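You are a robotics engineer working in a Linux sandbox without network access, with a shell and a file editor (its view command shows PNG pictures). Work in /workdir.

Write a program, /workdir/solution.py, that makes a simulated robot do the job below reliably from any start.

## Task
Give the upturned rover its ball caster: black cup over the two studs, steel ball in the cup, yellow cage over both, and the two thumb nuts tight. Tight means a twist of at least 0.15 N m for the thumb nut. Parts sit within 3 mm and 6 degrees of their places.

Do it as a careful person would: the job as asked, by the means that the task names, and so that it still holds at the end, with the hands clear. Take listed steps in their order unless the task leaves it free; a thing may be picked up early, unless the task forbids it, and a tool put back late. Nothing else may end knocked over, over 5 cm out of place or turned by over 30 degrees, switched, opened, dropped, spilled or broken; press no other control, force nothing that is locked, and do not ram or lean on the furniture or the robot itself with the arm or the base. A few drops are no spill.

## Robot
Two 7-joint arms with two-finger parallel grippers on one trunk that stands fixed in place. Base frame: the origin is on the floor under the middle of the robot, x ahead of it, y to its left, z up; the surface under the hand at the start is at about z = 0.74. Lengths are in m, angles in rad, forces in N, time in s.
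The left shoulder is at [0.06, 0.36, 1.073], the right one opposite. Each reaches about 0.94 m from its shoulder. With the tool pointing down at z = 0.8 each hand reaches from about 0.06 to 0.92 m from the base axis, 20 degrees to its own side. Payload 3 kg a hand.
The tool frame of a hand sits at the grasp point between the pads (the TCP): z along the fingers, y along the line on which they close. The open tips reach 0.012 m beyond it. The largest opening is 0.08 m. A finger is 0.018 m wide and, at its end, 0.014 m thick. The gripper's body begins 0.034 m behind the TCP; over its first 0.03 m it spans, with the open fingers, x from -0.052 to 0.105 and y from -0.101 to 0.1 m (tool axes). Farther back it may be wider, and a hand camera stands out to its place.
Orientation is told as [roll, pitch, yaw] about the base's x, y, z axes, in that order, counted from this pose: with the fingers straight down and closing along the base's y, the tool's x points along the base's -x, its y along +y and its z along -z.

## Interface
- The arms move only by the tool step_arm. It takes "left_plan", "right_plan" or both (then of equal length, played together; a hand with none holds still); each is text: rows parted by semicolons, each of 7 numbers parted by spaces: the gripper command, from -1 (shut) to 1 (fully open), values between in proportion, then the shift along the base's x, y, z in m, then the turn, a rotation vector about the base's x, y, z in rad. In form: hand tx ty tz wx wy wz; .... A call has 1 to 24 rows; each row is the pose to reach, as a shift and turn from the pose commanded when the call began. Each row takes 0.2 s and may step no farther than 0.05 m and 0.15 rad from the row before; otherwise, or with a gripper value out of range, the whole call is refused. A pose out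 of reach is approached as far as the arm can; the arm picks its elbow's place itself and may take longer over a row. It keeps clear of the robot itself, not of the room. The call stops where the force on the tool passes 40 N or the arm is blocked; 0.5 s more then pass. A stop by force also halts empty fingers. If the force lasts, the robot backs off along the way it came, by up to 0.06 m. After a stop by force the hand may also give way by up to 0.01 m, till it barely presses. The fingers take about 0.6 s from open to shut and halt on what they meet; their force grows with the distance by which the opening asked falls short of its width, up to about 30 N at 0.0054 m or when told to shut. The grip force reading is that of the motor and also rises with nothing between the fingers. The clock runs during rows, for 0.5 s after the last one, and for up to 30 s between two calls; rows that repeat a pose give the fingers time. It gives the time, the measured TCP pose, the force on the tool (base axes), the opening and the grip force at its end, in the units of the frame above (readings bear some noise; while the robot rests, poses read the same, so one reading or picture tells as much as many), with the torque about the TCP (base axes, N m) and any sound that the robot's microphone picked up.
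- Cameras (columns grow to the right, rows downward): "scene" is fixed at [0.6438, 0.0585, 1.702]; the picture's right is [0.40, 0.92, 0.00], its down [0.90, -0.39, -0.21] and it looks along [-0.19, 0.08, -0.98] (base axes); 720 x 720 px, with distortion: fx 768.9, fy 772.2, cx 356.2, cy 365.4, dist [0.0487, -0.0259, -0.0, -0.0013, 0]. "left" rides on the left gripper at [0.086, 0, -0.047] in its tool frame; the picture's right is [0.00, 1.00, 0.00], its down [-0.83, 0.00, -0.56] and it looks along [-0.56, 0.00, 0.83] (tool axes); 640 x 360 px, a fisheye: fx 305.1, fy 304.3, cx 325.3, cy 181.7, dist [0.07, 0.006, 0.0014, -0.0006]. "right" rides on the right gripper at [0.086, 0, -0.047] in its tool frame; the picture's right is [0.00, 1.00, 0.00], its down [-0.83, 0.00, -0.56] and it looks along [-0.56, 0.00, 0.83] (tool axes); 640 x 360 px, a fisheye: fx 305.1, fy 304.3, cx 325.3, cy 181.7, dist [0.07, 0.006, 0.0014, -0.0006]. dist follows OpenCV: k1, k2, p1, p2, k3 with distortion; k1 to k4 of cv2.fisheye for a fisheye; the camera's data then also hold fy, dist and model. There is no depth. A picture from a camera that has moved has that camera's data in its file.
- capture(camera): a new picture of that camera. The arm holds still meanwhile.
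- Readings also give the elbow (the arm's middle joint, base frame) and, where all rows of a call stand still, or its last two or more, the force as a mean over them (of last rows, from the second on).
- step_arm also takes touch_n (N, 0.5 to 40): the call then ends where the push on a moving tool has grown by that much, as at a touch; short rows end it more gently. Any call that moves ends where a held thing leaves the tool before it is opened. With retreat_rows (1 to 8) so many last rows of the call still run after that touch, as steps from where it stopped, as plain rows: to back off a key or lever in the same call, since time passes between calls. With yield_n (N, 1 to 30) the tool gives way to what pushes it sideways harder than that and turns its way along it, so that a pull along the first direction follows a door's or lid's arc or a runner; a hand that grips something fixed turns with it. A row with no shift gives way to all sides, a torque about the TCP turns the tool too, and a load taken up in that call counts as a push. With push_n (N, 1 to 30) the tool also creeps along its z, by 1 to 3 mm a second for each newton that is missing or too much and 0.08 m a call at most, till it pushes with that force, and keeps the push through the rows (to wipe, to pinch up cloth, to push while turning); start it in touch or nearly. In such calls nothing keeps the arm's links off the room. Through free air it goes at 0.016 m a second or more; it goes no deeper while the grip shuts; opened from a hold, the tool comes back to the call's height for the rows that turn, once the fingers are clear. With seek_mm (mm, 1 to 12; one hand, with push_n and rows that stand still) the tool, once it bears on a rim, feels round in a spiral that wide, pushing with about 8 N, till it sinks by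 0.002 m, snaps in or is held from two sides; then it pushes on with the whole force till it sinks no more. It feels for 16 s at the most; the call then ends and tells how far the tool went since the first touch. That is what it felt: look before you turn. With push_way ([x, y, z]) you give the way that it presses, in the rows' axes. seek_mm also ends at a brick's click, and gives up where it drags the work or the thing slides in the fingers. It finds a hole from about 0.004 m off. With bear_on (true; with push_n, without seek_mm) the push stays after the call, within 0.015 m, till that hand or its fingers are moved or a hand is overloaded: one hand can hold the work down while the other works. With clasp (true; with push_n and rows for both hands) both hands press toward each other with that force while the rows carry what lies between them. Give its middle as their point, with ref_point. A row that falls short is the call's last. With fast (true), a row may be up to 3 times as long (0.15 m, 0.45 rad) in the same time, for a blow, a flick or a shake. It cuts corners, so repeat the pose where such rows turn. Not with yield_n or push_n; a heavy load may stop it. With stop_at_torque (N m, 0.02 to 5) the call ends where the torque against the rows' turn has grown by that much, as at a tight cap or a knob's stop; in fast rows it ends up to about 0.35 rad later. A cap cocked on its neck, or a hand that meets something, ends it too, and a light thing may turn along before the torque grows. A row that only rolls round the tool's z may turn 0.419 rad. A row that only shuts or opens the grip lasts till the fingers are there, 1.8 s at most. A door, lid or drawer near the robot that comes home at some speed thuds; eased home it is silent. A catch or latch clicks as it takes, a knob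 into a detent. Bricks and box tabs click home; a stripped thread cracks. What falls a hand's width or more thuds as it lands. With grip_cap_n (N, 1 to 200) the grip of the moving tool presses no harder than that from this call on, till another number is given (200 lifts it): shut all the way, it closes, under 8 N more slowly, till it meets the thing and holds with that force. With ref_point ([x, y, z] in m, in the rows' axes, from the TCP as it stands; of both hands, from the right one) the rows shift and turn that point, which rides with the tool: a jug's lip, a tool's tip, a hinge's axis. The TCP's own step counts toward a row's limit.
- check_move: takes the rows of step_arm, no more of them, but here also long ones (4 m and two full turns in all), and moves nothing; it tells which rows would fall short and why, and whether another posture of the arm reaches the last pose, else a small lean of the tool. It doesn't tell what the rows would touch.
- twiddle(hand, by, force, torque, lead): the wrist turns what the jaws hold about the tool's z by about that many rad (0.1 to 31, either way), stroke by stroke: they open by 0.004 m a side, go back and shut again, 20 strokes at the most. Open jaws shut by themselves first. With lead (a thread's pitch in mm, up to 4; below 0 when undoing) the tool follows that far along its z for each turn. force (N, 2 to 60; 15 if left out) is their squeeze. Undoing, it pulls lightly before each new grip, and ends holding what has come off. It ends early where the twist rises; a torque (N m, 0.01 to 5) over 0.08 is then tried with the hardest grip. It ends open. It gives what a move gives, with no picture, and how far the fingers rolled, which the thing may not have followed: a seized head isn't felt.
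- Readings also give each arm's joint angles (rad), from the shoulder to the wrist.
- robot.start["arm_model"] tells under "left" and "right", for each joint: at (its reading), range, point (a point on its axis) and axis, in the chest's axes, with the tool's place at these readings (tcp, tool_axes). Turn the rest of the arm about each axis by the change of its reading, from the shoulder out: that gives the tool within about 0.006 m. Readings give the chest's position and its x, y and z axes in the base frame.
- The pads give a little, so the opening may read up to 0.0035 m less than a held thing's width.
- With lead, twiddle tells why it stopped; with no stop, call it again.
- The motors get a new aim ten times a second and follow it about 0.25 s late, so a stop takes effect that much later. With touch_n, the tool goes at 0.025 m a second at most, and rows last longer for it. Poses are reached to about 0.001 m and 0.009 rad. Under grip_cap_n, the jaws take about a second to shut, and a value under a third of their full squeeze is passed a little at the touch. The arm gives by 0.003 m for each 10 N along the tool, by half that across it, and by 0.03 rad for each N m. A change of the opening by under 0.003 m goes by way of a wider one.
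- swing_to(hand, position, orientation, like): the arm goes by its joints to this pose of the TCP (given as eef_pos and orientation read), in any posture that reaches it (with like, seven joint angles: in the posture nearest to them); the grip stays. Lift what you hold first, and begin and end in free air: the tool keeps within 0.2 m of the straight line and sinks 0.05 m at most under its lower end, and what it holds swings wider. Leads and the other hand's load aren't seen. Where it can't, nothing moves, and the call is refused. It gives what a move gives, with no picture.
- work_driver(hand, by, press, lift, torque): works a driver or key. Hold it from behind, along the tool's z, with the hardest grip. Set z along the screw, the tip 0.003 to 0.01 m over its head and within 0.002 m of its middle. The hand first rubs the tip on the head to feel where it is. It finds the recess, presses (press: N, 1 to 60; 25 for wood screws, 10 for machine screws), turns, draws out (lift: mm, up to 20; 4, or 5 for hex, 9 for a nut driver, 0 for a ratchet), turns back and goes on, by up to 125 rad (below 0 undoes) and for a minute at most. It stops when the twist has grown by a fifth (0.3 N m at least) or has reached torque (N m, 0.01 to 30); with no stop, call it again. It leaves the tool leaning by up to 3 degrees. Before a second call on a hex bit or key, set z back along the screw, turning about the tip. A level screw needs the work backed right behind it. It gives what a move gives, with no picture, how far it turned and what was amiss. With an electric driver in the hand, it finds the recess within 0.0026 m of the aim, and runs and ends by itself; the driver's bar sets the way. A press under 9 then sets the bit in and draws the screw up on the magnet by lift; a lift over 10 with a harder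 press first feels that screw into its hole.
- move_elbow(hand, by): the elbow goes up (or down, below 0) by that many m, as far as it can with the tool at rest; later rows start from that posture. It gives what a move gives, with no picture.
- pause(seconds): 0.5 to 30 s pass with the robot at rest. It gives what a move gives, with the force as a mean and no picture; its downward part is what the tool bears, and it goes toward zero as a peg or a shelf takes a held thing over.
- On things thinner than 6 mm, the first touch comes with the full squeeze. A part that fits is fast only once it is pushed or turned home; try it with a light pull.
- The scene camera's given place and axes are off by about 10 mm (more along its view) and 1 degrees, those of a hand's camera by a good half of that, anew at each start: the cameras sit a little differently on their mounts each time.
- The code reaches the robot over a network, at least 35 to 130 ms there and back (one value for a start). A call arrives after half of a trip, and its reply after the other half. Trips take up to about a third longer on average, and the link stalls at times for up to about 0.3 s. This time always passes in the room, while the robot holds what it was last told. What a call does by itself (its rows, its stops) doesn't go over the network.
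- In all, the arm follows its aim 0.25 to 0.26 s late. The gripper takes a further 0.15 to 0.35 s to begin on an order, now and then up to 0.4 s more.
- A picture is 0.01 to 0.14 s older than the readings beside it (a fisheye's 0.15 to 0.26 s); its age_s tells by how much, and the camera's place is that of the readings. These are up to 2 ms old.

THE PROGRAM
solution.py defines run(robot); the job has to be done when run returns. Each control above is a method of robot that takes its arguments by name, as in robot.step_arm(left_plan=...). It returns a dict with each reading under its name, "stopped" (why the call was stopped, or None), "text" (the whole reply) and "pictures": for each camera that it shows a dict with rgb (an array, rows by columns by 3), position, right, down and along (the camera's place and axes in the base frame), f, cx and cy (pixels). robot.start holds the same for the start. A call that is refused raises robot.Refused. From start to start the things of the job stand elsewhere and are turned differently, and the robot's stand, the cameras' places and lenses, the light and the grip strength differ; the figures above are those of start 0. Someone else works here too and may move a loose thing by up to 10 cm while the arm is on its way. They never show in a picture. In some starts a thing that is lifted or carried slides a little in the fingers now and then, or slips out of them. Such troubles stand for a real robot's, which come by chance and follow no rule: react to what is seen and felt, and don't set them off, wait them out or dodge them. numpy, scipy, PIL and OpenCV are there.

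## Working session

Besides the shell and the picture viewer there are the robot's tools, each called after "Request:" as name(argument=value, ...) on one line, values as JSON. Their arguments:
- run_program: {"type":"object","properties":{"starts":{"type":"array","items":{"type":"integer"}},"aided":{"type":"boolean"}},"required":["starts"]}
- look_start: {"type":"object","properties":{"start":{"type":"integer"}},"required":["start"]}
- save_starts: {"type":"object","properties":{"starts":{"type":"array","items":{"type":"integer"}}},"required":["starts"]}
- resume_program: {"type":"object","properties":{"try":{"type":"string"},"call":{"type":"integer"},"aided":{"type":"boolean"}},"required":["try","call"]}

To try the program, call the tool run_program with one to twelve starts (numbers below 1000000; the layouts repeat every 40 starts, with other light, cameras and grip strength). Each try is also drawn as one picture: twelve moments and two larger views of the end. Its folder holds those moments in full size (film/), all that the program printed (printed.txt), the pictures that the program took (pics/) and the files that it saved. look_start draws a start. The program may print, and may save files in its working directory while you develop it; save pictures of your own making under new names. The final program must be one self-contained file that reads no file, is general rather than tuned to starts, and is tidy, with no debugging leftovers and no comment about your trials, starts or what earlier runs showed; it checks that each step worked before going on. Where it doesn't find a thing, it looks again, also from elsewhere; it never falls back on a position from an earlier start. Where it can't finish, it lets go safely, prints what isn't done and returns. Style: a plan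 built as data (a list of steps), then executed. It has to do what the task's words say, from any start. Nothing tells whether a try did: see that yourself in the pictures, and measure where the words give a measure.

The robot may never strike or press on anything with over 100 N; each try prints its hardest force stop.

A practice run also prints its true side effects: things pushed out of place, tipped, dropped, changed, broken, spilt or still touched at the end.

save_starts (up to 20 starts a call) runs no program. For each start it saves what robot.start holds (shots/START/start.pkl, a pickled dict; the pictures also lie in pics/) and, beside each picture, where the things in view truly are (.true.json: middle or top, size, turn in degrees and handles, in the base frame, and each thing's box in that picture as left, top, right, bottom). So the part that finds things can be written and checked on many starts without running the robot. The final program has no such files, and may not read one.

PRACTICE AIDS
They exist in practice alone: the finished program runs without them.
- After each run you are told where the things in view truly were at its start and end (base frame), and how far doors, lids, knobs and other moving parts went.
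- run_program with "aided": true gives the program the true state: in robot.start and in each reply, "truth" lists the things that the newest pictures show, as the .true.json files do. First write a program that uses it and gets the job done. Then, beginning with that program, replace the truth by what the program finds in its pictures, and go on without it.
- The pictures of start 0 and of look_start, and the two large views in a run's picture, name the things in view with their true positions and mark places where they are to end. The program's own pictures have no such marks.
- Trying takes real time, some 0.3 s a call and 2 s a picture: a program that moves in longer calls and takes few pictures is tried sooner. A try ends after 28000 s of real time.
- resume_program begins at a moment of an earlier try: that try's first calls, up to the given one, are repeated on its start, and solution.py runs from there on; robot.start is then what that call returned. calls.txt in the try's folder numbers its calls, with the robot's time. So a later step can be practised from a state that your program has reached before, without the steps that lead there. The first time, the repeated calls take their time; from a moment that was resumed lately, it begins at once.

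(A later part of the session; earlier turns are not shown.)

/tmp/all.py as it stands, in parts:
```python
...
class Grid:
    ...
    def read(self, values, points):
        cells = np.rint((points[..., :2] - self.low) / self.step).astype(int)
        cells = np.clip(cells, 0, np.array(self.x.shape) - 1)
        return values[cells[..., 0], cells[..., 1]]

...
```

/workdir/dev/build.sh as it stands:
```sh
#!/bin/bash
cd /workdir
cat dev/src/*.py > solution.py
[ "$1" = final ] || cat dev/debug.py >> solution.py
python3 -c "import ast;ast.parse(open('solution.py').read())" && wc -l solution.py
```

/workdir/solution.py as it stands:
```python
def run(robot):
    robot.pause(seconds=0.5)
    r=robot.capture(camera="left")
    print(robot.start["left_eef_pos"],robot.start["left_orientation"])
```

```bash
cd /workdir && dev/build.sh && wc -l solution.py && python -c "import ast;ast.parse(open('solution.py').read())" && cat dev/src/f_job.py
```

```text
2175 solution.py
2175 solution.py
# ---------------------------------------------------------------- keeping track of things

SEARCH_AREA = np.array([0.38, -0.45]), np.array([1.05, 0.55])
SEARCH_POINTS = [(0.62, 0.05), (0.62, 0.30), (0.62, -0.22), (0.82, 0.22), (0.80, -0.10)]
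PARTS = {"cup": 1, "ball": 1, "cage": 1, "nut": 2}
CLOSE_LOOK, WIDE_LOOK = 0.25, 0.36
MOVED_AT_MOST, SURVEY_ERROR = 0.14, 0.045

# The left hand's poses for calibrating its camera; those of the right hand are mirrored.
Look = namedtuple("Look", "turn aside height leans")
CALIBRATION_LOOKS = [Look(0.0, 0.0, 0.27, (0.4, 0.2, 0.0)), Look(1.0, 0.09, 0.20, (0.3, 0.0)),
                     Look(0.0, -0.11, 0.24, (0.3, 0.0)), Look(-1.1, -0.09, 0.20, (0.3, 0.0)),
                     Look(-0.1, 0.0, 0.15, (0.0,))]

# Where each part belongs in the rover's frame; a nut, until it is turned, rests on its thread.
Place = namedtuple("Place", "kind origin")
BALL_SEAT, NUT_START, NUT_SEAT = 0.0197, 0.0175, 2 * PLATE_THICKNESS
PLACES = {"cup": Place("cup", (0.0, 0.0, 0.0)),
          "ball": Place("ball", (0.0, 0.0, BALL_SEAT)),
          "cage": Place("cage", (0.0, 0.0, PLATE_THICKNESS)),
          "first nut": Place("nut", (-STUD_X, 0.0, NUT_START)),
          "second nut": Place("nut", (STUD_X, 0.0, NUT_START))}


class Bench:
    """The hands, and what they have seen of the rover and the parts.

    A kind of part has strayed once one was lost; the place where that happened is kept.
    """

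    def __init__(self, robot):
        self.robot = robot
        self.hands = [Hand(robot, "left"), Hand(robot, "right")]
        self.rover = None
        self.loose = []
        self.fitted = []
        self.strayed = {}
        self.doubted = []
        self.mirages = []
        self.picked_at = []
        self.span = None
        self.rover_shift = np.zeros(3)

    def place_pose(self, name):
        return self.rover.pose @ Pose(PLACES[name].origin)

    def things(self, but=None):
        fitted = [Thing(PLACES[name].kind, self.place_pose(name)) for name in self.fitted]
        return [thing for thing in (self.rover, *self.loose, *fitted) if thing and thing is not but]

    def nearest_hand(self, point):
        return max(self.hands, key=lambda hand: hand.spare_reach(point))

    def hands_for(self, name):
        point = self.place_pose(name).origin + HOLDS[PLACES[name].kind].height * UP
        return [hand for hand in self.hands if hand.spare_reach(point) > LEAST_SPARE_REACH + 0.002]

    def make_way_for(self, hand):
        for other in self.hands:
            if other is not hand:
                other.park()

    def take_up(self, hand):
        """Make this hand the working one."""
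        self.make_way_for(hand)
        if hand.winding > 1.6 and not hand.held:
            hand.park()
        if not hand.mount.calibrated:
            self.calibrate(hand)

    def calibrate(self, hand):
        """Learn how the hand's camera sits from several views of the rover or of a plate."""
        plates = [part for part in self.loose if part.kind in PLATES - self.strayed.keys()]
        target = max([self.rover, *plates],
                     key=lambda thing: hand.spare_reach(middle(thing))
                     + (0.12 if thing is self.rover else 0.0))
        others, height = self.things(but=target), target.position[2]
        views, apparent = [], []
        for look in CALIBRATION_LOOKS:
            turn = hand.side * look.turn
            left = heading(hand.outward(middle(target)) + turn + np.pi / 2)
            point = middle(target) + hand.side * look.aside * left
            hand.travel(hand.vantage(point, look.height, turn, look.leans))
            view = hand.look()
            pose = recognise(target, view, MOVED_AT_MOST, others, FREE)
            if pose:
                if flat_distance(pose.origin, target.position) > 0.03:
                    views, apparent = [], []
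                target.pose = Pose.turned(at_height(pose.origin, height), pose.yaw)
                views.append(view)
                apparent.append(pose)
        if len(views) < 3:
            self.survey()
            raise Setback(f"the {hand.name} camera has too few views of the {target.kind}")
        result = fit(target, views, LEVEL if target is self.rover else UPRIGHT, others,
                     apparent=apparent)
        if result.support < LEAST_SUPPORT[target.kind]:
            hand.mount.error = np.zeros(6)
            raise Setback(f"the {hand.name} camera's views of the {target.kind} disagree")
        target.pose, hand.mount.calibrated = result.pose, True

    def overviews(self, first_at=None):
        """The table from the scene camera, then from the hands at several places."""
        self.make_way_for(None)
        yield View(self.robot.capture(camera="scene")["pictures"]["scene"], Mount())
        for spot in SEARCH_POINTS if first_at is None else [first_at, *SEARCH_POINTS]:
            point = at_height(spot, TABLE_Z)
            hand = self.nearest_hand(point)
            self.make_way_for(hand)
            hand.travel(hand.vantage(point, WIDE_LOOK))
            yield hand.look()

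    def new_sightings(self, kind, view):
        return new_sightings(kind, view, *SEARCH_AREA, self.things() + self.mirages,
                             kind in self.strayed)

    def on_deck(self, part):
        return part is not self.rover and part.position[2] > self.rover.position[2] - 0.01

    def recognise(self, thing, view, radius):
        return recognise(thing, view, radius, self.things(but=thing) + self.mirages,
                         LEVEL if thing is self.rover else UPRIGHT,
                         thing.kind in self.strayed or self.on_deck(thing))

    def survey(self):
        """Find roughly where the rover and the loose parts are."""
        for view in self.overviews():
            found = sightings("rover", view, *SEARCH_AREA)
            if found and found[0].score > (0.6 if self.strayed else 0.8):
                break
        else:
            raise Setback("the rover is nowhere to be seen")
        self.rover = Thing("rover", found[0].pose)
        fitted = [PLACES[name].kind for name in self.fitted]
        self.loose = []
        for kind, count in PARTS.items():
            found = self.new_sightings(kind, view)
            self.loose += [Thing(kind, seen.pose) for seen in found[:count - fitted.count(kind)]]
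        if self.span is None:
            across = [thing.position[1] for thing in self.things()]
            self.span = min(across) - 0.2, max(across) + 0.125

    def examine(self, thing, hand):
        """Measure a thing from close by; the view, or None if the thing is not there."""
        self.take_up(hand)
        for _ in range(3):
            hand.travel(hand.vantage(middle(thing), CLOSE_LOOK))
            view = hand.look()
            pose = self.recognise(thing, view, MOVED_AT_MOST)
            if pose is None:
                return None
            moved, thing.pose = flat_distance(pose.origin, thing.position), pose
            if moved < SURVEY_ERROR:
                return view
        return None

    def locate_rover(self, hand=None):
        for _ in range(2):
            if self.examine(self.rover, hand or self.nearest_hand(middle(self.rover))):
                return
            self.survey()
        raise Setback("the rover does not show from close by")

    def locate_part(self, kind, near, placers):
        """A loose part of this kind, measured from close by, and the view of it."""
        def examined(part):
            able = [hand for hand in placers if hand.spare_reach(part.position) > -0.02]
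            hand = able[0] if len(able) == 1 else self.nearest_hand(part.position)
            return self.examine(part, hand)

        for part in sorted((part for part in self.loose if part.kind == kind),
                           key=lambda part: flat_distance(part.position, near)):
            view = examined(part)
            if view:
                return part, view
            self.loose = [other for other in self.loose if other is not part]
        self.locate_rover()
        for overview in self.overviews(self.strayed.get(kind)):
            for sighting in self.new_sightings(kind, overview)[:3]:
                part = Thing(kind, sighting.pose)
                view = examined(part)
                if view:
                    self.loose.append(part)
                    return part, view
        self.strayed.setdefault(kind, near)
        self.mirages = []
        raise Setback(f"no {kind} is to be seen")

    def doubt(self, part):
        """What cannot be taken, time and again, may be something else; look at the rest first."""
        if part in self.loose and (part in self.doubted or part.kind in self.strayed):
            self.loose.remove(part)
            self.mirages.append(part)
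        self.doubted.append(part)

    def rover_in(self, view):
        """The rover's pose in a view, if the view agrees with where it is believed to be."""
        result = fit(self.rover, [view], LEVEL, self.things(but=self.rover))
        agrees = (result.support >= LEAST_SUPPORT["rover"]
                  and flat_distance(result.pose.origin, self.rover.position) < 0.008)
        return result.pose if agrees else None

    def trim_rover(self, view):
        """Trim the rover's pose by a view from above its studs; tell whether it showed there."""
        pose = self.rover_in(view)
        self.rover.pose = pose or self.rover.pose
        return pose is not None

    def ground(self, view, centre, measured=None):
        """Map the table in a view; parts that are not where they should show are forgotten."""
        for part in [part for part in self.loose if part is not measured]:
            around = view.project(part.position + 0.04 * heading(YAWS[::3]))
            if flat_distance(part.position, centre) < 0.3 and view.shows(around).all():
                pose = self.recognise(part, view, SURVEY_ERROR)
                if pose:
                    part.pose = pose
                else:
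                    self.loose.remove(part)
        return Ground(view, centre, self.things(), self.picked_at, measured)

    def wide_ground(self, hand, centre, measured=None):
        hand.travel(hand.vantage(at_height(centre, TABLE_Z), WIDE_LOOK))
        return self.ground(hand.look(), centre, measured)


# ---------------------------------------------------------------- picking and setting down

RELEASE_PLAY = 0.008
LAST_LOOK = 0.035
FARTHEST_MEETING, MEETING_Z = 0.68, 0.99


def shut_on(hand, part, grip):
    hand.set_opening(SHUT)
    if not hand.holds(HOLDS[part.kind].width):
        raise Setback(f"the fingers shut to {1000 * hand.width:.0f} mm on the {part.kind}")
    hand.held, hand.held_width = part, HOLDS[part.kind].width
    hand.grip = grip.shifted([0.0, -grip.origin[1], 0.0])


def release(hand):
    """Open just enough to let go."""
    hand.held = None
    hand.set_opening(min(FULL_OPENING, hand.width + RELEASE_PLAY))


def pick(bench, part, grasp, first_view):
    hand, pose = grasp.hand, grasp.pose
    bench.take_up(hand)
    hand.rise()
    hand.opening = HOLDS[part.kind].width + FINGER_PLAY
    way_out = LAST_LOOK * (pose if part.on_its_side else part.pose).axes[:, 2]
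    above = pose.shifted(way_out)
    hand.move(Pose(at_height(above.origin, max(TRAVEL_Z, above.origin[2] + 0.025)), above.axes))
    if hand.feel(above):
        raise Blocked(f"the hand touched something on its way down to the {part.kind}", pose)

    views = [first_view, hand.look()]
    spread = TUMBLED if part.kind in PLATES and part.kind in bench.strayed else UPRIGHT
    result = (fit_ball(part, views) if part.kind == "ball"
              else close_fit(part, views, spread, bench.things(but=part)))
    if (result.support < LEAST_SUPPORT[part.kind]
            or flat_distance(result.pose.origin, part.position) > 0.008):
        raise Setback(f"the {part.kind} is not where it was")
    pose = result.pose @ part.pose.inverse() @ pose
    part.pose = result.pose if part.kind in PLATES else Pose.turned(result.pose.origin, pose.yaw)

    hand.move(pose.shifted(way_out))
    if hand.feel(pose.shifted(way_out / 5)) or hand.touch(pose):
        if hand.pose.origin[2] > pose.origin[2] + 0.003:
            raise Blocked(f"the hand touched something beside the {part.kind}", pose)
        hand.move(hand.aim.shifted(0.002 * UP))
    shut_on(hand, part, hand.pose.inverse() @ part.pose)
    bench.loose.remove(part)
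    bench.picked_at.append(part.position)
    hand.put_back_at = hand.pose
    hand.rise()


def measure_grip(hand, view):
    """Find how the part sits in the fingers now; give the hand's move that makes up for it."""
    kind, before = hand.held.kind, hand.grip
    if kind != "ball":
        result = fit_in_hand(Thing(kind, hand.pose @ hand.grip), view)
        if result.support >= LEAST_SUPPORT[kind]:
            hand.grip = hand.pose.inverse() @ result.pose
    amends = before @ hand.grip.inverse()
    hand.put_back_at = hand.put_back_at @ amends
    return amends


def set_down(bench, hand, pose):
    """Lower the held part till the table bears it; if that is early, see whether it has slid."""
    for leeway in (0.01, 0.025):
        hand.travel(Pose(at_height(pose.origin, TRAVEL_Z), pose.axes))
        touched = (hand.feel(pose.shifted(0.012 * UP), force=3.0)
                   or hand.touch(pose.shifted(-0.008 * UP), force=3.0))
        if touched and hand.pose.origin[2] < pose.origin[2] + leeway:
            break
        hand.rise()
        pose = pose @ measure_grip(hand, hand.look())
    else:
        raise Setback(f"the {hand.held.kind} does not come to rest on the table")
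    rest = hand.pose @ hand.grip
    hand.held.pose = Pose.turned(rest.origin, rest.yaw)
    bench.loose.append(hand.held)
    release(hand)
    hand.rise()


def tip_over(bench, nut, surroundings):
    """Lay down a nut that stands on its rim, by a push with the inside of a finger."""
    hand, start, end = best_tipping(nut, bench.hands, surroundings)
    bench.take_up(hand)
    hand.rise()
    hand.opening = HOLDS["nut"].width + FINGER_PLAY
    hand.move(Pose(at_height(start.origin, TRAVEL_Z), start.axes))
    if hand.feel(start) or hand.feel(end):
        raise Setback("the hand touched something beside the nut on its rim")
    hand.rise()


def fetch(bench, name):
    """Get the part for this place into a hand that can fit it, by way of the table if need be."""
    kind, pickers, failed = PLACES[name].kind, list(bench.hands), []
    made_room, relay_cost = False, RELAY_COST
    for _ in range(7):
        placers = bench.hands_for(name)
        if not placers:
            raise Setback(f"neither hand reaches the place of the {name}")
        part, view = bench.locate_part(kind, bench.place_pose(name).origin, placers)
        if flat_distance(part.position, middle(bench.rover)) < 0.25 and not bench.rover_in(view):
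            bench.locate_rover()
< truncated lines 337-397 >
...on([-hand.side * np.pi / 2, 0.0, 0.0]) @ rotation(np.pi / 4 * UP)

    over_the_table = [min(middle(bench.rover)[0], FARTHEST_MEETING), 0.0, MEETING_Z]
    giver.travel(Pose(over_the_table, facing(giver)))
    giver.settle()
    grip = Pose(-HOLDS["nut"].height * UP)
    meeting = Pose(giver.pose.to_world(giver.grip.origin), facing(taker))
    meeting = meeting @ Pose(-NUT_HEIGHT * UP) @ grip.inverse()
    taker.opening = HOLDS["nut"].width + FINGER_PLAY
    try:
        taker.travel(meeting @ Pose(0.1 * UP))
        taker.home_in(meeting @ Pose(0.035 * UP))
        if taker.feel(meeting):
            raise Setback("the hands touch before the nut is between them")
        shut_on(taker, nut, grip)
        taker.put_back_at = rest
        release(giver)
    finally:
        empty = giver if taker.held else taker
        empty.set_opening(HOLDS["nut"].width + FINGER_PLAY)
        empty.move(empty.aim @ Pose(0.1 * UP))
        empty.park()
    set_down(bench, taker, rest)


# ---------------------------------------------------------------- sliding the rover

def slide_rover(bench, shift):
    """Take the rover by a motor and slide it over the table."""
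    options = []
    for hand in bench.hands:
        for motor in MOTORS:
            for turn in (0.0, np.pi):
                hold = Pose.turned([motor.x, motor.y, MOTOR_HEIGHT - 0.003], turn)
                ends = [(bench.rover.pose @ hold).shifted(part * shift) for part in (0, 1)]
                if all(hand.reaches(end) for end in ends):
                    options.append((sum(awkwardness(hand, end) for end in ends), hand, hold))
    if not options:
        raise Setback("neither hand reaches the rover's motors")
    _, hand, hold = min(options, key=lambda option: option[0])
    bench.locate_rover(hand)
    pose = bench.rover.pose @ hold
    hand.opening = 2 * MOTOR_HALF_Y + FINGER_PLAY
    hand.move(Pose(at_height(pose.origin, TRAVEL_Z), pose.axes))
    if hand.feel(pose):
        raise Setback("the hand touched something on its way down to the motor")
    hand.set_opening(SHUT)
    if not hand.holds(2 * MOTOR_HALF_Y):
        raise Setback("the fingers missed the rover's motor")
    start, goal = hand.pose.origin, hand.pose.shifted(shift + 0.001 * UP)
    for _ in range(3):
        if not hand.feel(goal, force=25.0):
            break
    travelled = at_height(hand.pose.origin - start, 0.0)
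    bench.rover_shift += travelled
    bench.rover.pose = bench.rover.pose.shifted(travelled)
    release(hand)
    bench.locate_rover(hand)


def slide_rover_clear(bench, part=None):
    """Slide the rover to where both studs are within reach, and away from the part if given."""
    hand = bench.nearest_hand(middle(bench.rover))
    bench.take_up(hand)
    ground = bench.wide_ground(hand, middle(bench.rover))
    shift = best_rover_shift(bench.rover, bench.hands, bench.loose, ground, part)
    if shift is None:
        raise Setback("there is no room to slide the rover")
    if np.linalg.norm(shift) > 0.005:
        slide_rover(bench, shift)


def draw_rover_near(bench):
    for _ in range(3):
        if all(bench.hands_for(name) for name in PLACES):
            return
        slide_rover_clear(bench)
    raise Setback("the rover's studs stay out of reach")


def put_rover_back(bench):
    for _ in range(3):
        if np.linalg.norm(bench.rover_shift) < 0.012:
            return
        slide_rover(bench, -0.9 * bench.rover_shift)
    raise Setback("the rover does not slide back")


# ---------------------------------------------------------------- fitting the parts

SEATED = {"cup": 0.002, "cage": 0.002, "nut": 0.003, "ball": 0.010}
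STROKE = 0.8


def fitting_pose(bench, hand, name, turn):
    """The hand's pose that has the held part in its place."""
    return rolled(bench.place_pose(name), turn) @ hand.grip.inverse()


def fitting_turn(bench, hand, name):
    """The turn of the held part on the rover that suits the wrist and gives the best view."""
    kind = PLACES[name].kind
    turns = YAWS[::12] if kind != "ball" else YAWS[::6]
    side = -np.sign(PLACES[name].origin[0])
    best_view = bench.rover.pose.axes[:, 0] * side if kind == "nut" else bench.rover.pose.axes[:, 1]
    options = []
    for turn in turns:
        pose = fitting_pose(bench, hand, name, turn)
        if hand.reaches(pose, STROKE if kind == "nut" else 0.0):
            options.append((awkwardness(hand, pose) - pose.axes[:, 0] @ best_view, turn))
    if not options:
        raise Setback(f"the {hand.name} hand does not reach the place of the {name}")
    return min(options)[1]


def line_up(bench, hand, name):
    """Hover over the place, measure part and rover together, and give the hand's goal."""
    def goal():
        return fitting_pose(bench, hand, name, turn)

    for _ in range(4):
        turn = fitting_turn(bench, hand, name)
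        hover = Pose(at_height(goal().origin, TRAVEL_Z), goal().axes)
        hand.travel(hover)
        view = hand.look()
        measure_grip(hand, view)
        if not bench.trim_rover(view.without(hand.pose @ hand.grip, SOLIDS[hand.held.kind])):
            if not bench.examine(bench.rover, hand):
                raise Setback("the rover is not where it was")
        elif not hand.misses(Pose(at_height(goal().origin, TRAVEL_Z), goal().axes), 0.006, 0.05):
            return goal()
    raise Setback(f"the {name} does not line up with the rover")


def press_home(hand, goal):
    """Press the held part down; where it stays on top of the studs, feel round for them."""
    kind = hand.held.kind

    def push_if_high(rows, **options):
        if hand.pose.origin[2] > goal.origin[2] + SEATED[kind]:
            hand.play([(SHUT, hand.aim)] * rows, push_n=8, **options)
            hand.aim = hand.pose

    touched = hand.touch(goal.shifted(-(SEATED[kind] + 0.002) * UP))
    if touched and kind != "ball":
        push_if_high(12)
        push_if_high(2, seek_mm=3)
    return touched


def seat(bench, hand, name):
    """Lower the held part onto its place."""
    kind, origin = PLACES[name]
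    for _ in range(3):
        goal = line_up(bench, hand, name)
        clear = 0.005 + (SEATED[kind] if kind == "ball" else STUD_HEIGHT - origin[2])
        if not hand.feel(goal.shifted(clear * UP)):
            hand.home_in(goal.shifted(clear * UP))
            touched = press_home(hand, goal)
            height = hand.pose.origin[2] - goal.origin[2]
            if touched and abs(height) < SEATED[kind]:
                return
            if kind == "nut" and height < -SEATED[kind]:
                raise WrongWayUp(f"the {name} does not take the thread; turning it over")
        print(f"  the {name} stopped {1000 * (hand.pose.origin[2] - goal.origin[2]):.1f} mm "
              "from its seat; lining it up again")
        hand.rise()
    raise Setback(f"the {name} does not go down to its seat")


def shows_in_place(bench, hand, name):
    """Look down on the rover and tell whether the part is in its place."""
    kind = PLACES[name].kind
    view = hand.look()
    if not bench.trim_rover(view):
        bench.locate_rover(hand)
        view = hand.look()
    place = bench.place_pose(name)
    if kind == "ball":
        return ball_shows_in_cup(view, place.origin)
    others = [thing for thing in bench.things() if thing.kind != kind]
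    result = fit(Thing(kind, place), [view], LYING, others, reaches=(5, 3, 2, 2))
    return (result.support >= LEAST_SUPPORT[kind] and result.pose.slant < 0.06
            and np.linalg.norm(result.pose.origin - place.origin) < 0.003
            and tinted_share(Thing(kind, place), view) > 0.25)


def fell_into_place(bench, name):
    """Whether a part that was lost is in its place; a nut, yellow on yellow, is felt for."""
    if PLACES[name].kind == "nut":
        return nut_gap(bench, *hover_over_stud(bench, name)) is not None
    hand = bench.hands_for(name)[0]
    bench.take_up(hand)
    hand.travel(hand.vantage(bench.place_pose(name).origin, 0.15))
    return shows_in_place(bench, hand, name)


def install(bench, name):
    """Fit a part and see that it is there; a nut is checked when it is turned."""
    kind = PLACES[name].kind
    if name in bench.fitted:
        return
    draw_rover_near(bench)
    if kind in bench.strayed and fell_into_place(bench, name):
        bench.fitted.append(name)
        return
    hand = fetch(bench, name)
    if kind == "ball":
        centre = hand.grip.to_world(BALL_RADIUS * UP)
        hand.grip = Pose(centre - BALL_RADIUS * UP)
    try:
        seat(bench, hand, name)
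    except WrongWayUp:
        turn_over(bench, hand)
        raise
    bench.fitted.append(name)
    release(hand)
    hand.rise()
    if kind != "nut" and not shows_in_place(bench, hand, name):
        bench.fitted.remove(name)
        bench.strayed[kind] = hand.pose.origin
        raise Setback(f"the {name} does not show in its place")


# ---------------------------------------------------------------- tightening the nuts

NUT_OPENING = 0.032
NUT_GRASP = NUT_SEAT + 0.0145
MOST_STROKES = 34
WANTED_TWIST, LEAST_TWIST = 0.25, 0.19


def twist(hand):
    return hand.reading("wrist_torque")[2]


def regrip(hand, pose):
    """Open, roll back to the pose and shut on the nut again."""
    back = hand.path(pose, ROW_SHIFT, ROW_ROLL)
    stopped = hand.play([(NUT_OPENING, hand.aim), *[(NUT_OPENING, way) for way in back],
                         (NUT_OPENING, pose), (SHUT, pose)])
    if stopped or not hand.holds(2 * NUT_RADIUS):
        raise Setback(f"the fingers do not find the nut ({stopped or 'nothing in them'})")


def run_down(hand, centre):
    """Turn the nut stroke by stroke until it resists."""
    for _ in range(MOST_STROKES):
        regrip(hand, rolled(centre, STROKE))
        stopped = hand.follow(rolled(centre, -STROKE), row_turn=ROW_ROLL, stop_at_torque=0.15)
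        if stopped or twist(hand) > 0.12:
            return
    raise Setback("the nut turns without getting tight")


def snug_up(hand, centre):
    """Turn on in small steps and give the greatest twist that the nut holds against."""
    regrip(hand, rolled(centre, STROKE - 0.1))
    twists, held = [0.0], 0.0
    for angle in np.arange(STROKE - 0.18, -STROKE, -0.08):
        hand.play([(SHUT, rolled(centre, angle))])
        twists.append(twist(hand))
        held = max(held, sorted(twists[-3:])[-2])
        if held >= WANTED_TWIST:
            break
    return held


def hover_over_stud(bench, name):
    """Bring a hand over the stud; give it and the pose in which it would turn the nut."""
    hand = min(bench.hands_for(name), key=lambda hand: hand.aim.origin[2])
    bench.take_up(hand)
    hand.rise()
    hand.grip, hand.opening = Pose([0.0, 0.0, NUT_START - NUT_GRASP]), NUT_OPENING
    for _ in range(2):
        turn = fitting_turn(bench, hand, name)
        pose = fitting_pose(bench, hand, name, turn)
        hand.move(Pose(at_height(pose.origin, TRAVEL_Z), pose.axes))
        if bench.trim_rover(hand.look()):
            return hand, fitting_pose(bench, hand, name, turn)
        bench.locate_rover(hand)
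    raise Setback("the rover is not where it was")


def nut_gap(bench, hand, centre):
    """Feel with the fingertips how far a nut stands above the cage, if there is one."""
    top = bench.rover.position[2] + NUT_SEAT + NUT_HEIGHT + FINGERTIP
    hand.move(Pose(at_height(centre.origin, top + 0.014), centre.axes))
    hand.set_opening(0.012)
    touched = hand.touch(Pose(at_height(centre.origin, top - 0.004), centre.axes), force=3.0)
    gap = hand.pose.origin[2] - top
    hand.rise()
    return gap if touched else None


def tighten(bench, name):
    install(bench, name)
    draw_rover_near(bench)
    hand, centre = hover_over_stud(bench, name)
    for pose in (centre.shifted(0.025 * UP), centre):
        if hand.feel(pose):
            raise Setback(f"the hand touched something on its way down to the {name}")
        hand.home_in(pose)
    centre = hand.aim
    hand.set_opening(SHUT)
    if hand.width < 2 * NUT_RADIUS - WIDTH_TOLERANCE:
        bench.fitted.remove(name)
        bench.strayed["nut"] = centre.origin
        raise Setback(f"the {name} is not on its stud")
    for _ in range(3):
        run_down(hand, centre)
        held = snug_up(hand, centre)
        if held >= LEAST_TWIST:
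            break
    hand.set_opening(NUT_OPENING)
    hand.move(centre)
    gap = nut_gap(bench, hand, centre)
    if gap is None or gap > 0.002 or held < LEAST_TWIST:
        raise Setback(f"the {name} is not tight")
    print(f"  the {name} holds against {held:.2f} N m, {1000 * gap:.1f} mm above the cage")


# ---------------------------------------------------------------- the job

Step = namedtuple("Step", "what action arguments")
ATTEMPTS = 8


def find_things(bench):
    bench.survey()
    bench.locate_rover()


def clear_hands(bench):
    bench.make_way_for(None)


def make_plan():
    return [
        Step("find the rover and the parts", find_things, ()),
        Step("put the cup over the studs", install, ("cup",)),
        Step("put the ball in the cup", install, ("ball",)),
        Step("put the cage over both", install, ("cage",)),
        Step("put the first nut on its stud", install, ("first nut",)),
        Step("tighten the first nut", tighten, ("first nut",)),
        Step("put the second nut on its stud", install, ("second nut",)),
        Step("tighten the second nut", tighten, ("second nut",)),
    ]


def make_ending():
    """What is done in any case, also when the job could not be finished."""
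    return [
        Step("let go", let_go, ()),
        Step("leave the rover where it stood", put_rover_back, ()),
        Step("take the hands away", clear_hands, ()),
    ]


def let_go(bench):
    """Empty both hands without dropping anything, and raise them."""
    for hand in bench.hands:
        hand.settle()
        hand.aim = hand.pose
        part = hand.held
        if part and hand.holds(hand.held_width) and not (hand.is_low() and hand.is_caught()):
            set_down(bench, hand, hand.put_back_at)
        elif part:
            bench.strayed[part.kind], hand.held = hand.pose.origin, None
        if hand.opening == SHUT:
            release(hand)
        hand.rise()


def carry_out(bench, step):
    """Try a step till it has worked; tell whether it has."""
    print(step.what)
    for attempt in range(ATTEMPTS):
        try:
            if attempt:
                let_go(bench)
            step.action(bench, *step.arguments)
            return True
        except (Setback, bench.robot.Refused) as setback:
            print(f"  {setback}")
    return False


def run(robot):
    bench = Bench(robot)
    left_to_do = make_plan()
    while left_to_do and carry_out(bench, left_to_do[0]):
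        left_to_do.pop(0)
    left_to_do += [step for step in make_ending() if not carry_out(bench, step)]
    if left_to_do:
        print("Not done: " + "; ".join(step.what for step in left_to_do))
    else:
        print("The caster is fitted and both nuts are tight.")
```

```bash
cd /workdir && sed -n 325,405p dev/src/f_job.py; grep -n put_back_at dev/src/*.py
```

```text
    kind, pickers, failed = PLACES[name].kind, list(bench.hands), []
    made_room, relay_cost = False, RELAY_COST
    for _ in range(7):
        placers = bench.hands_for(name)
        if not placers:
            raise Setback(f"neither hand reaches the place of the {name}")
        part, view = bench.locate_part(kind, bench.place_pose(name).origin, placers)
        if flat_distance(part.position, middle(bench.rover)) < 0.25 and not bench.rover_in(view):
            bench.locate_rover()
        ground = bench.ground(view, part.position, part)
        surroundings = Surroundings(part, bench.things(), ground, bench.span)
        if not part.on_its_side:
            grasp = best_grasp(part, pickers, placers, surroundings, failed, relay_cost)
        elif kind in PLATES:
            grasp = best_righting_grasp(part, pickers, surroundings)
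        else:
            tip_over(bench, part, surroundings)
            continue
        if grasp is None:
            raise Setback(f"no hand can bring the {kind} to the rover")
        gap = bench.rover.distance(grasp.pose.to_world(PALM_POINTS), with_space_below=True).min()
        if gap < 0.001 and not bench.on_deck(part) and not made_room:
            made_room = True
            slide_rover_clear(bench, part)
            continue
        if not grasp.direct:
            receiver = grasp.hand if grasp.hand in placers else placers[0]
            rest = plan_relay(bench, grasp.hand, part, grasp, receiver)
            if rest is None:
                pickers.remove(grasp.hand)
                continue
        try:
            pick(bench, part, grasp, view)
        except Blocked as blocked:
            print(f"  {blocked}; choosing another grasp")
            failed.append(blocked.pose)
            grasp.hand.rise()
            continue
        except Setback:
            bench.doubt(part)
            raise
        if grasp.direct:
            return grasp.hand
        set_down(bench, grasp.hand, rest)
        failed, relay_cost = [], relay_cost + RELAY_COST
    bench.doubt(part)
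    raise Setback(f"no hand gets a good hold of the {kind}")


def plan_relay(bench, hand, part, grasp, receiver):
    """Look with a hand for a spot to leave the grasped part, for the receiver to take it up."""
    bench.take_up(hand)
    toward = heading(receiver.outward(part.position))
    lack = max(0.0, 0.08 - receiver.spare_reach(part.position))
    ground = bench.wide_ground(hand, part.position - lack * toward, part)
    surroundings = Surroundings(part, bench.things(), ground, bench.span)
    return best_set_down(part, grasp, receiver, surroundings)


def turn_over(bench, giver):
    """Pass the held nut to the other hand, which takes it from behind and lays it down."""
    nut = giver.held
    taker = next(hand for hand in bench.hands if hand is not giver)
    upright = Grasp(0.0, taker, grasp_pose(nut, 0.0, 0.0), direct=False)
    rest = plan_relay(bench, giver, nut, upright, giver)
    if rest is None:
        raise Setback("there is no free spot to lay the nut down")

    def facing(hand):
        return rotation([-hand.side * np.pi / 2, 0.0, 0.0]) @ rotation(np.pi / 4 * UP)

    over_the_table = [min(middle(bench.rover)[0], FARTHEST_MEETING), 0.0, MEETING_Z]
    giver.travel(Pose(over_the_table, facing(giver)))
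    giver.settle()
    grip = Pose(-HOLDS["nut"].height * UP)
    meeting = Pose(giver.pose.to_world(giver.grip.origin), facing(taker))
    meeting = meeting @ Pose(-NUT_HEIGHT * UP) @ grip.inverse()
    taker.opening = HOLDS["nut"].width + FINGER_PLAY
    try:
        taker.travel(meeting @ Pose(0.1 * UP))
        taker.home_in(meeting @ Pose(0.035 * UP))
dev/src/d_hand.py:30:        self.put_back_at = None
dev/src/f_job.py:276:    hand.put_back_at = hand.pose
dev/src/f_job.py:288:    hand.put_back_at = hand.put_back_at @ amends
dev/src/f_job.py:409:        taker.put_back_at = rest
dev/src/f_job.py:760:            set_down(bench, hand, hand.put_back_at)
```

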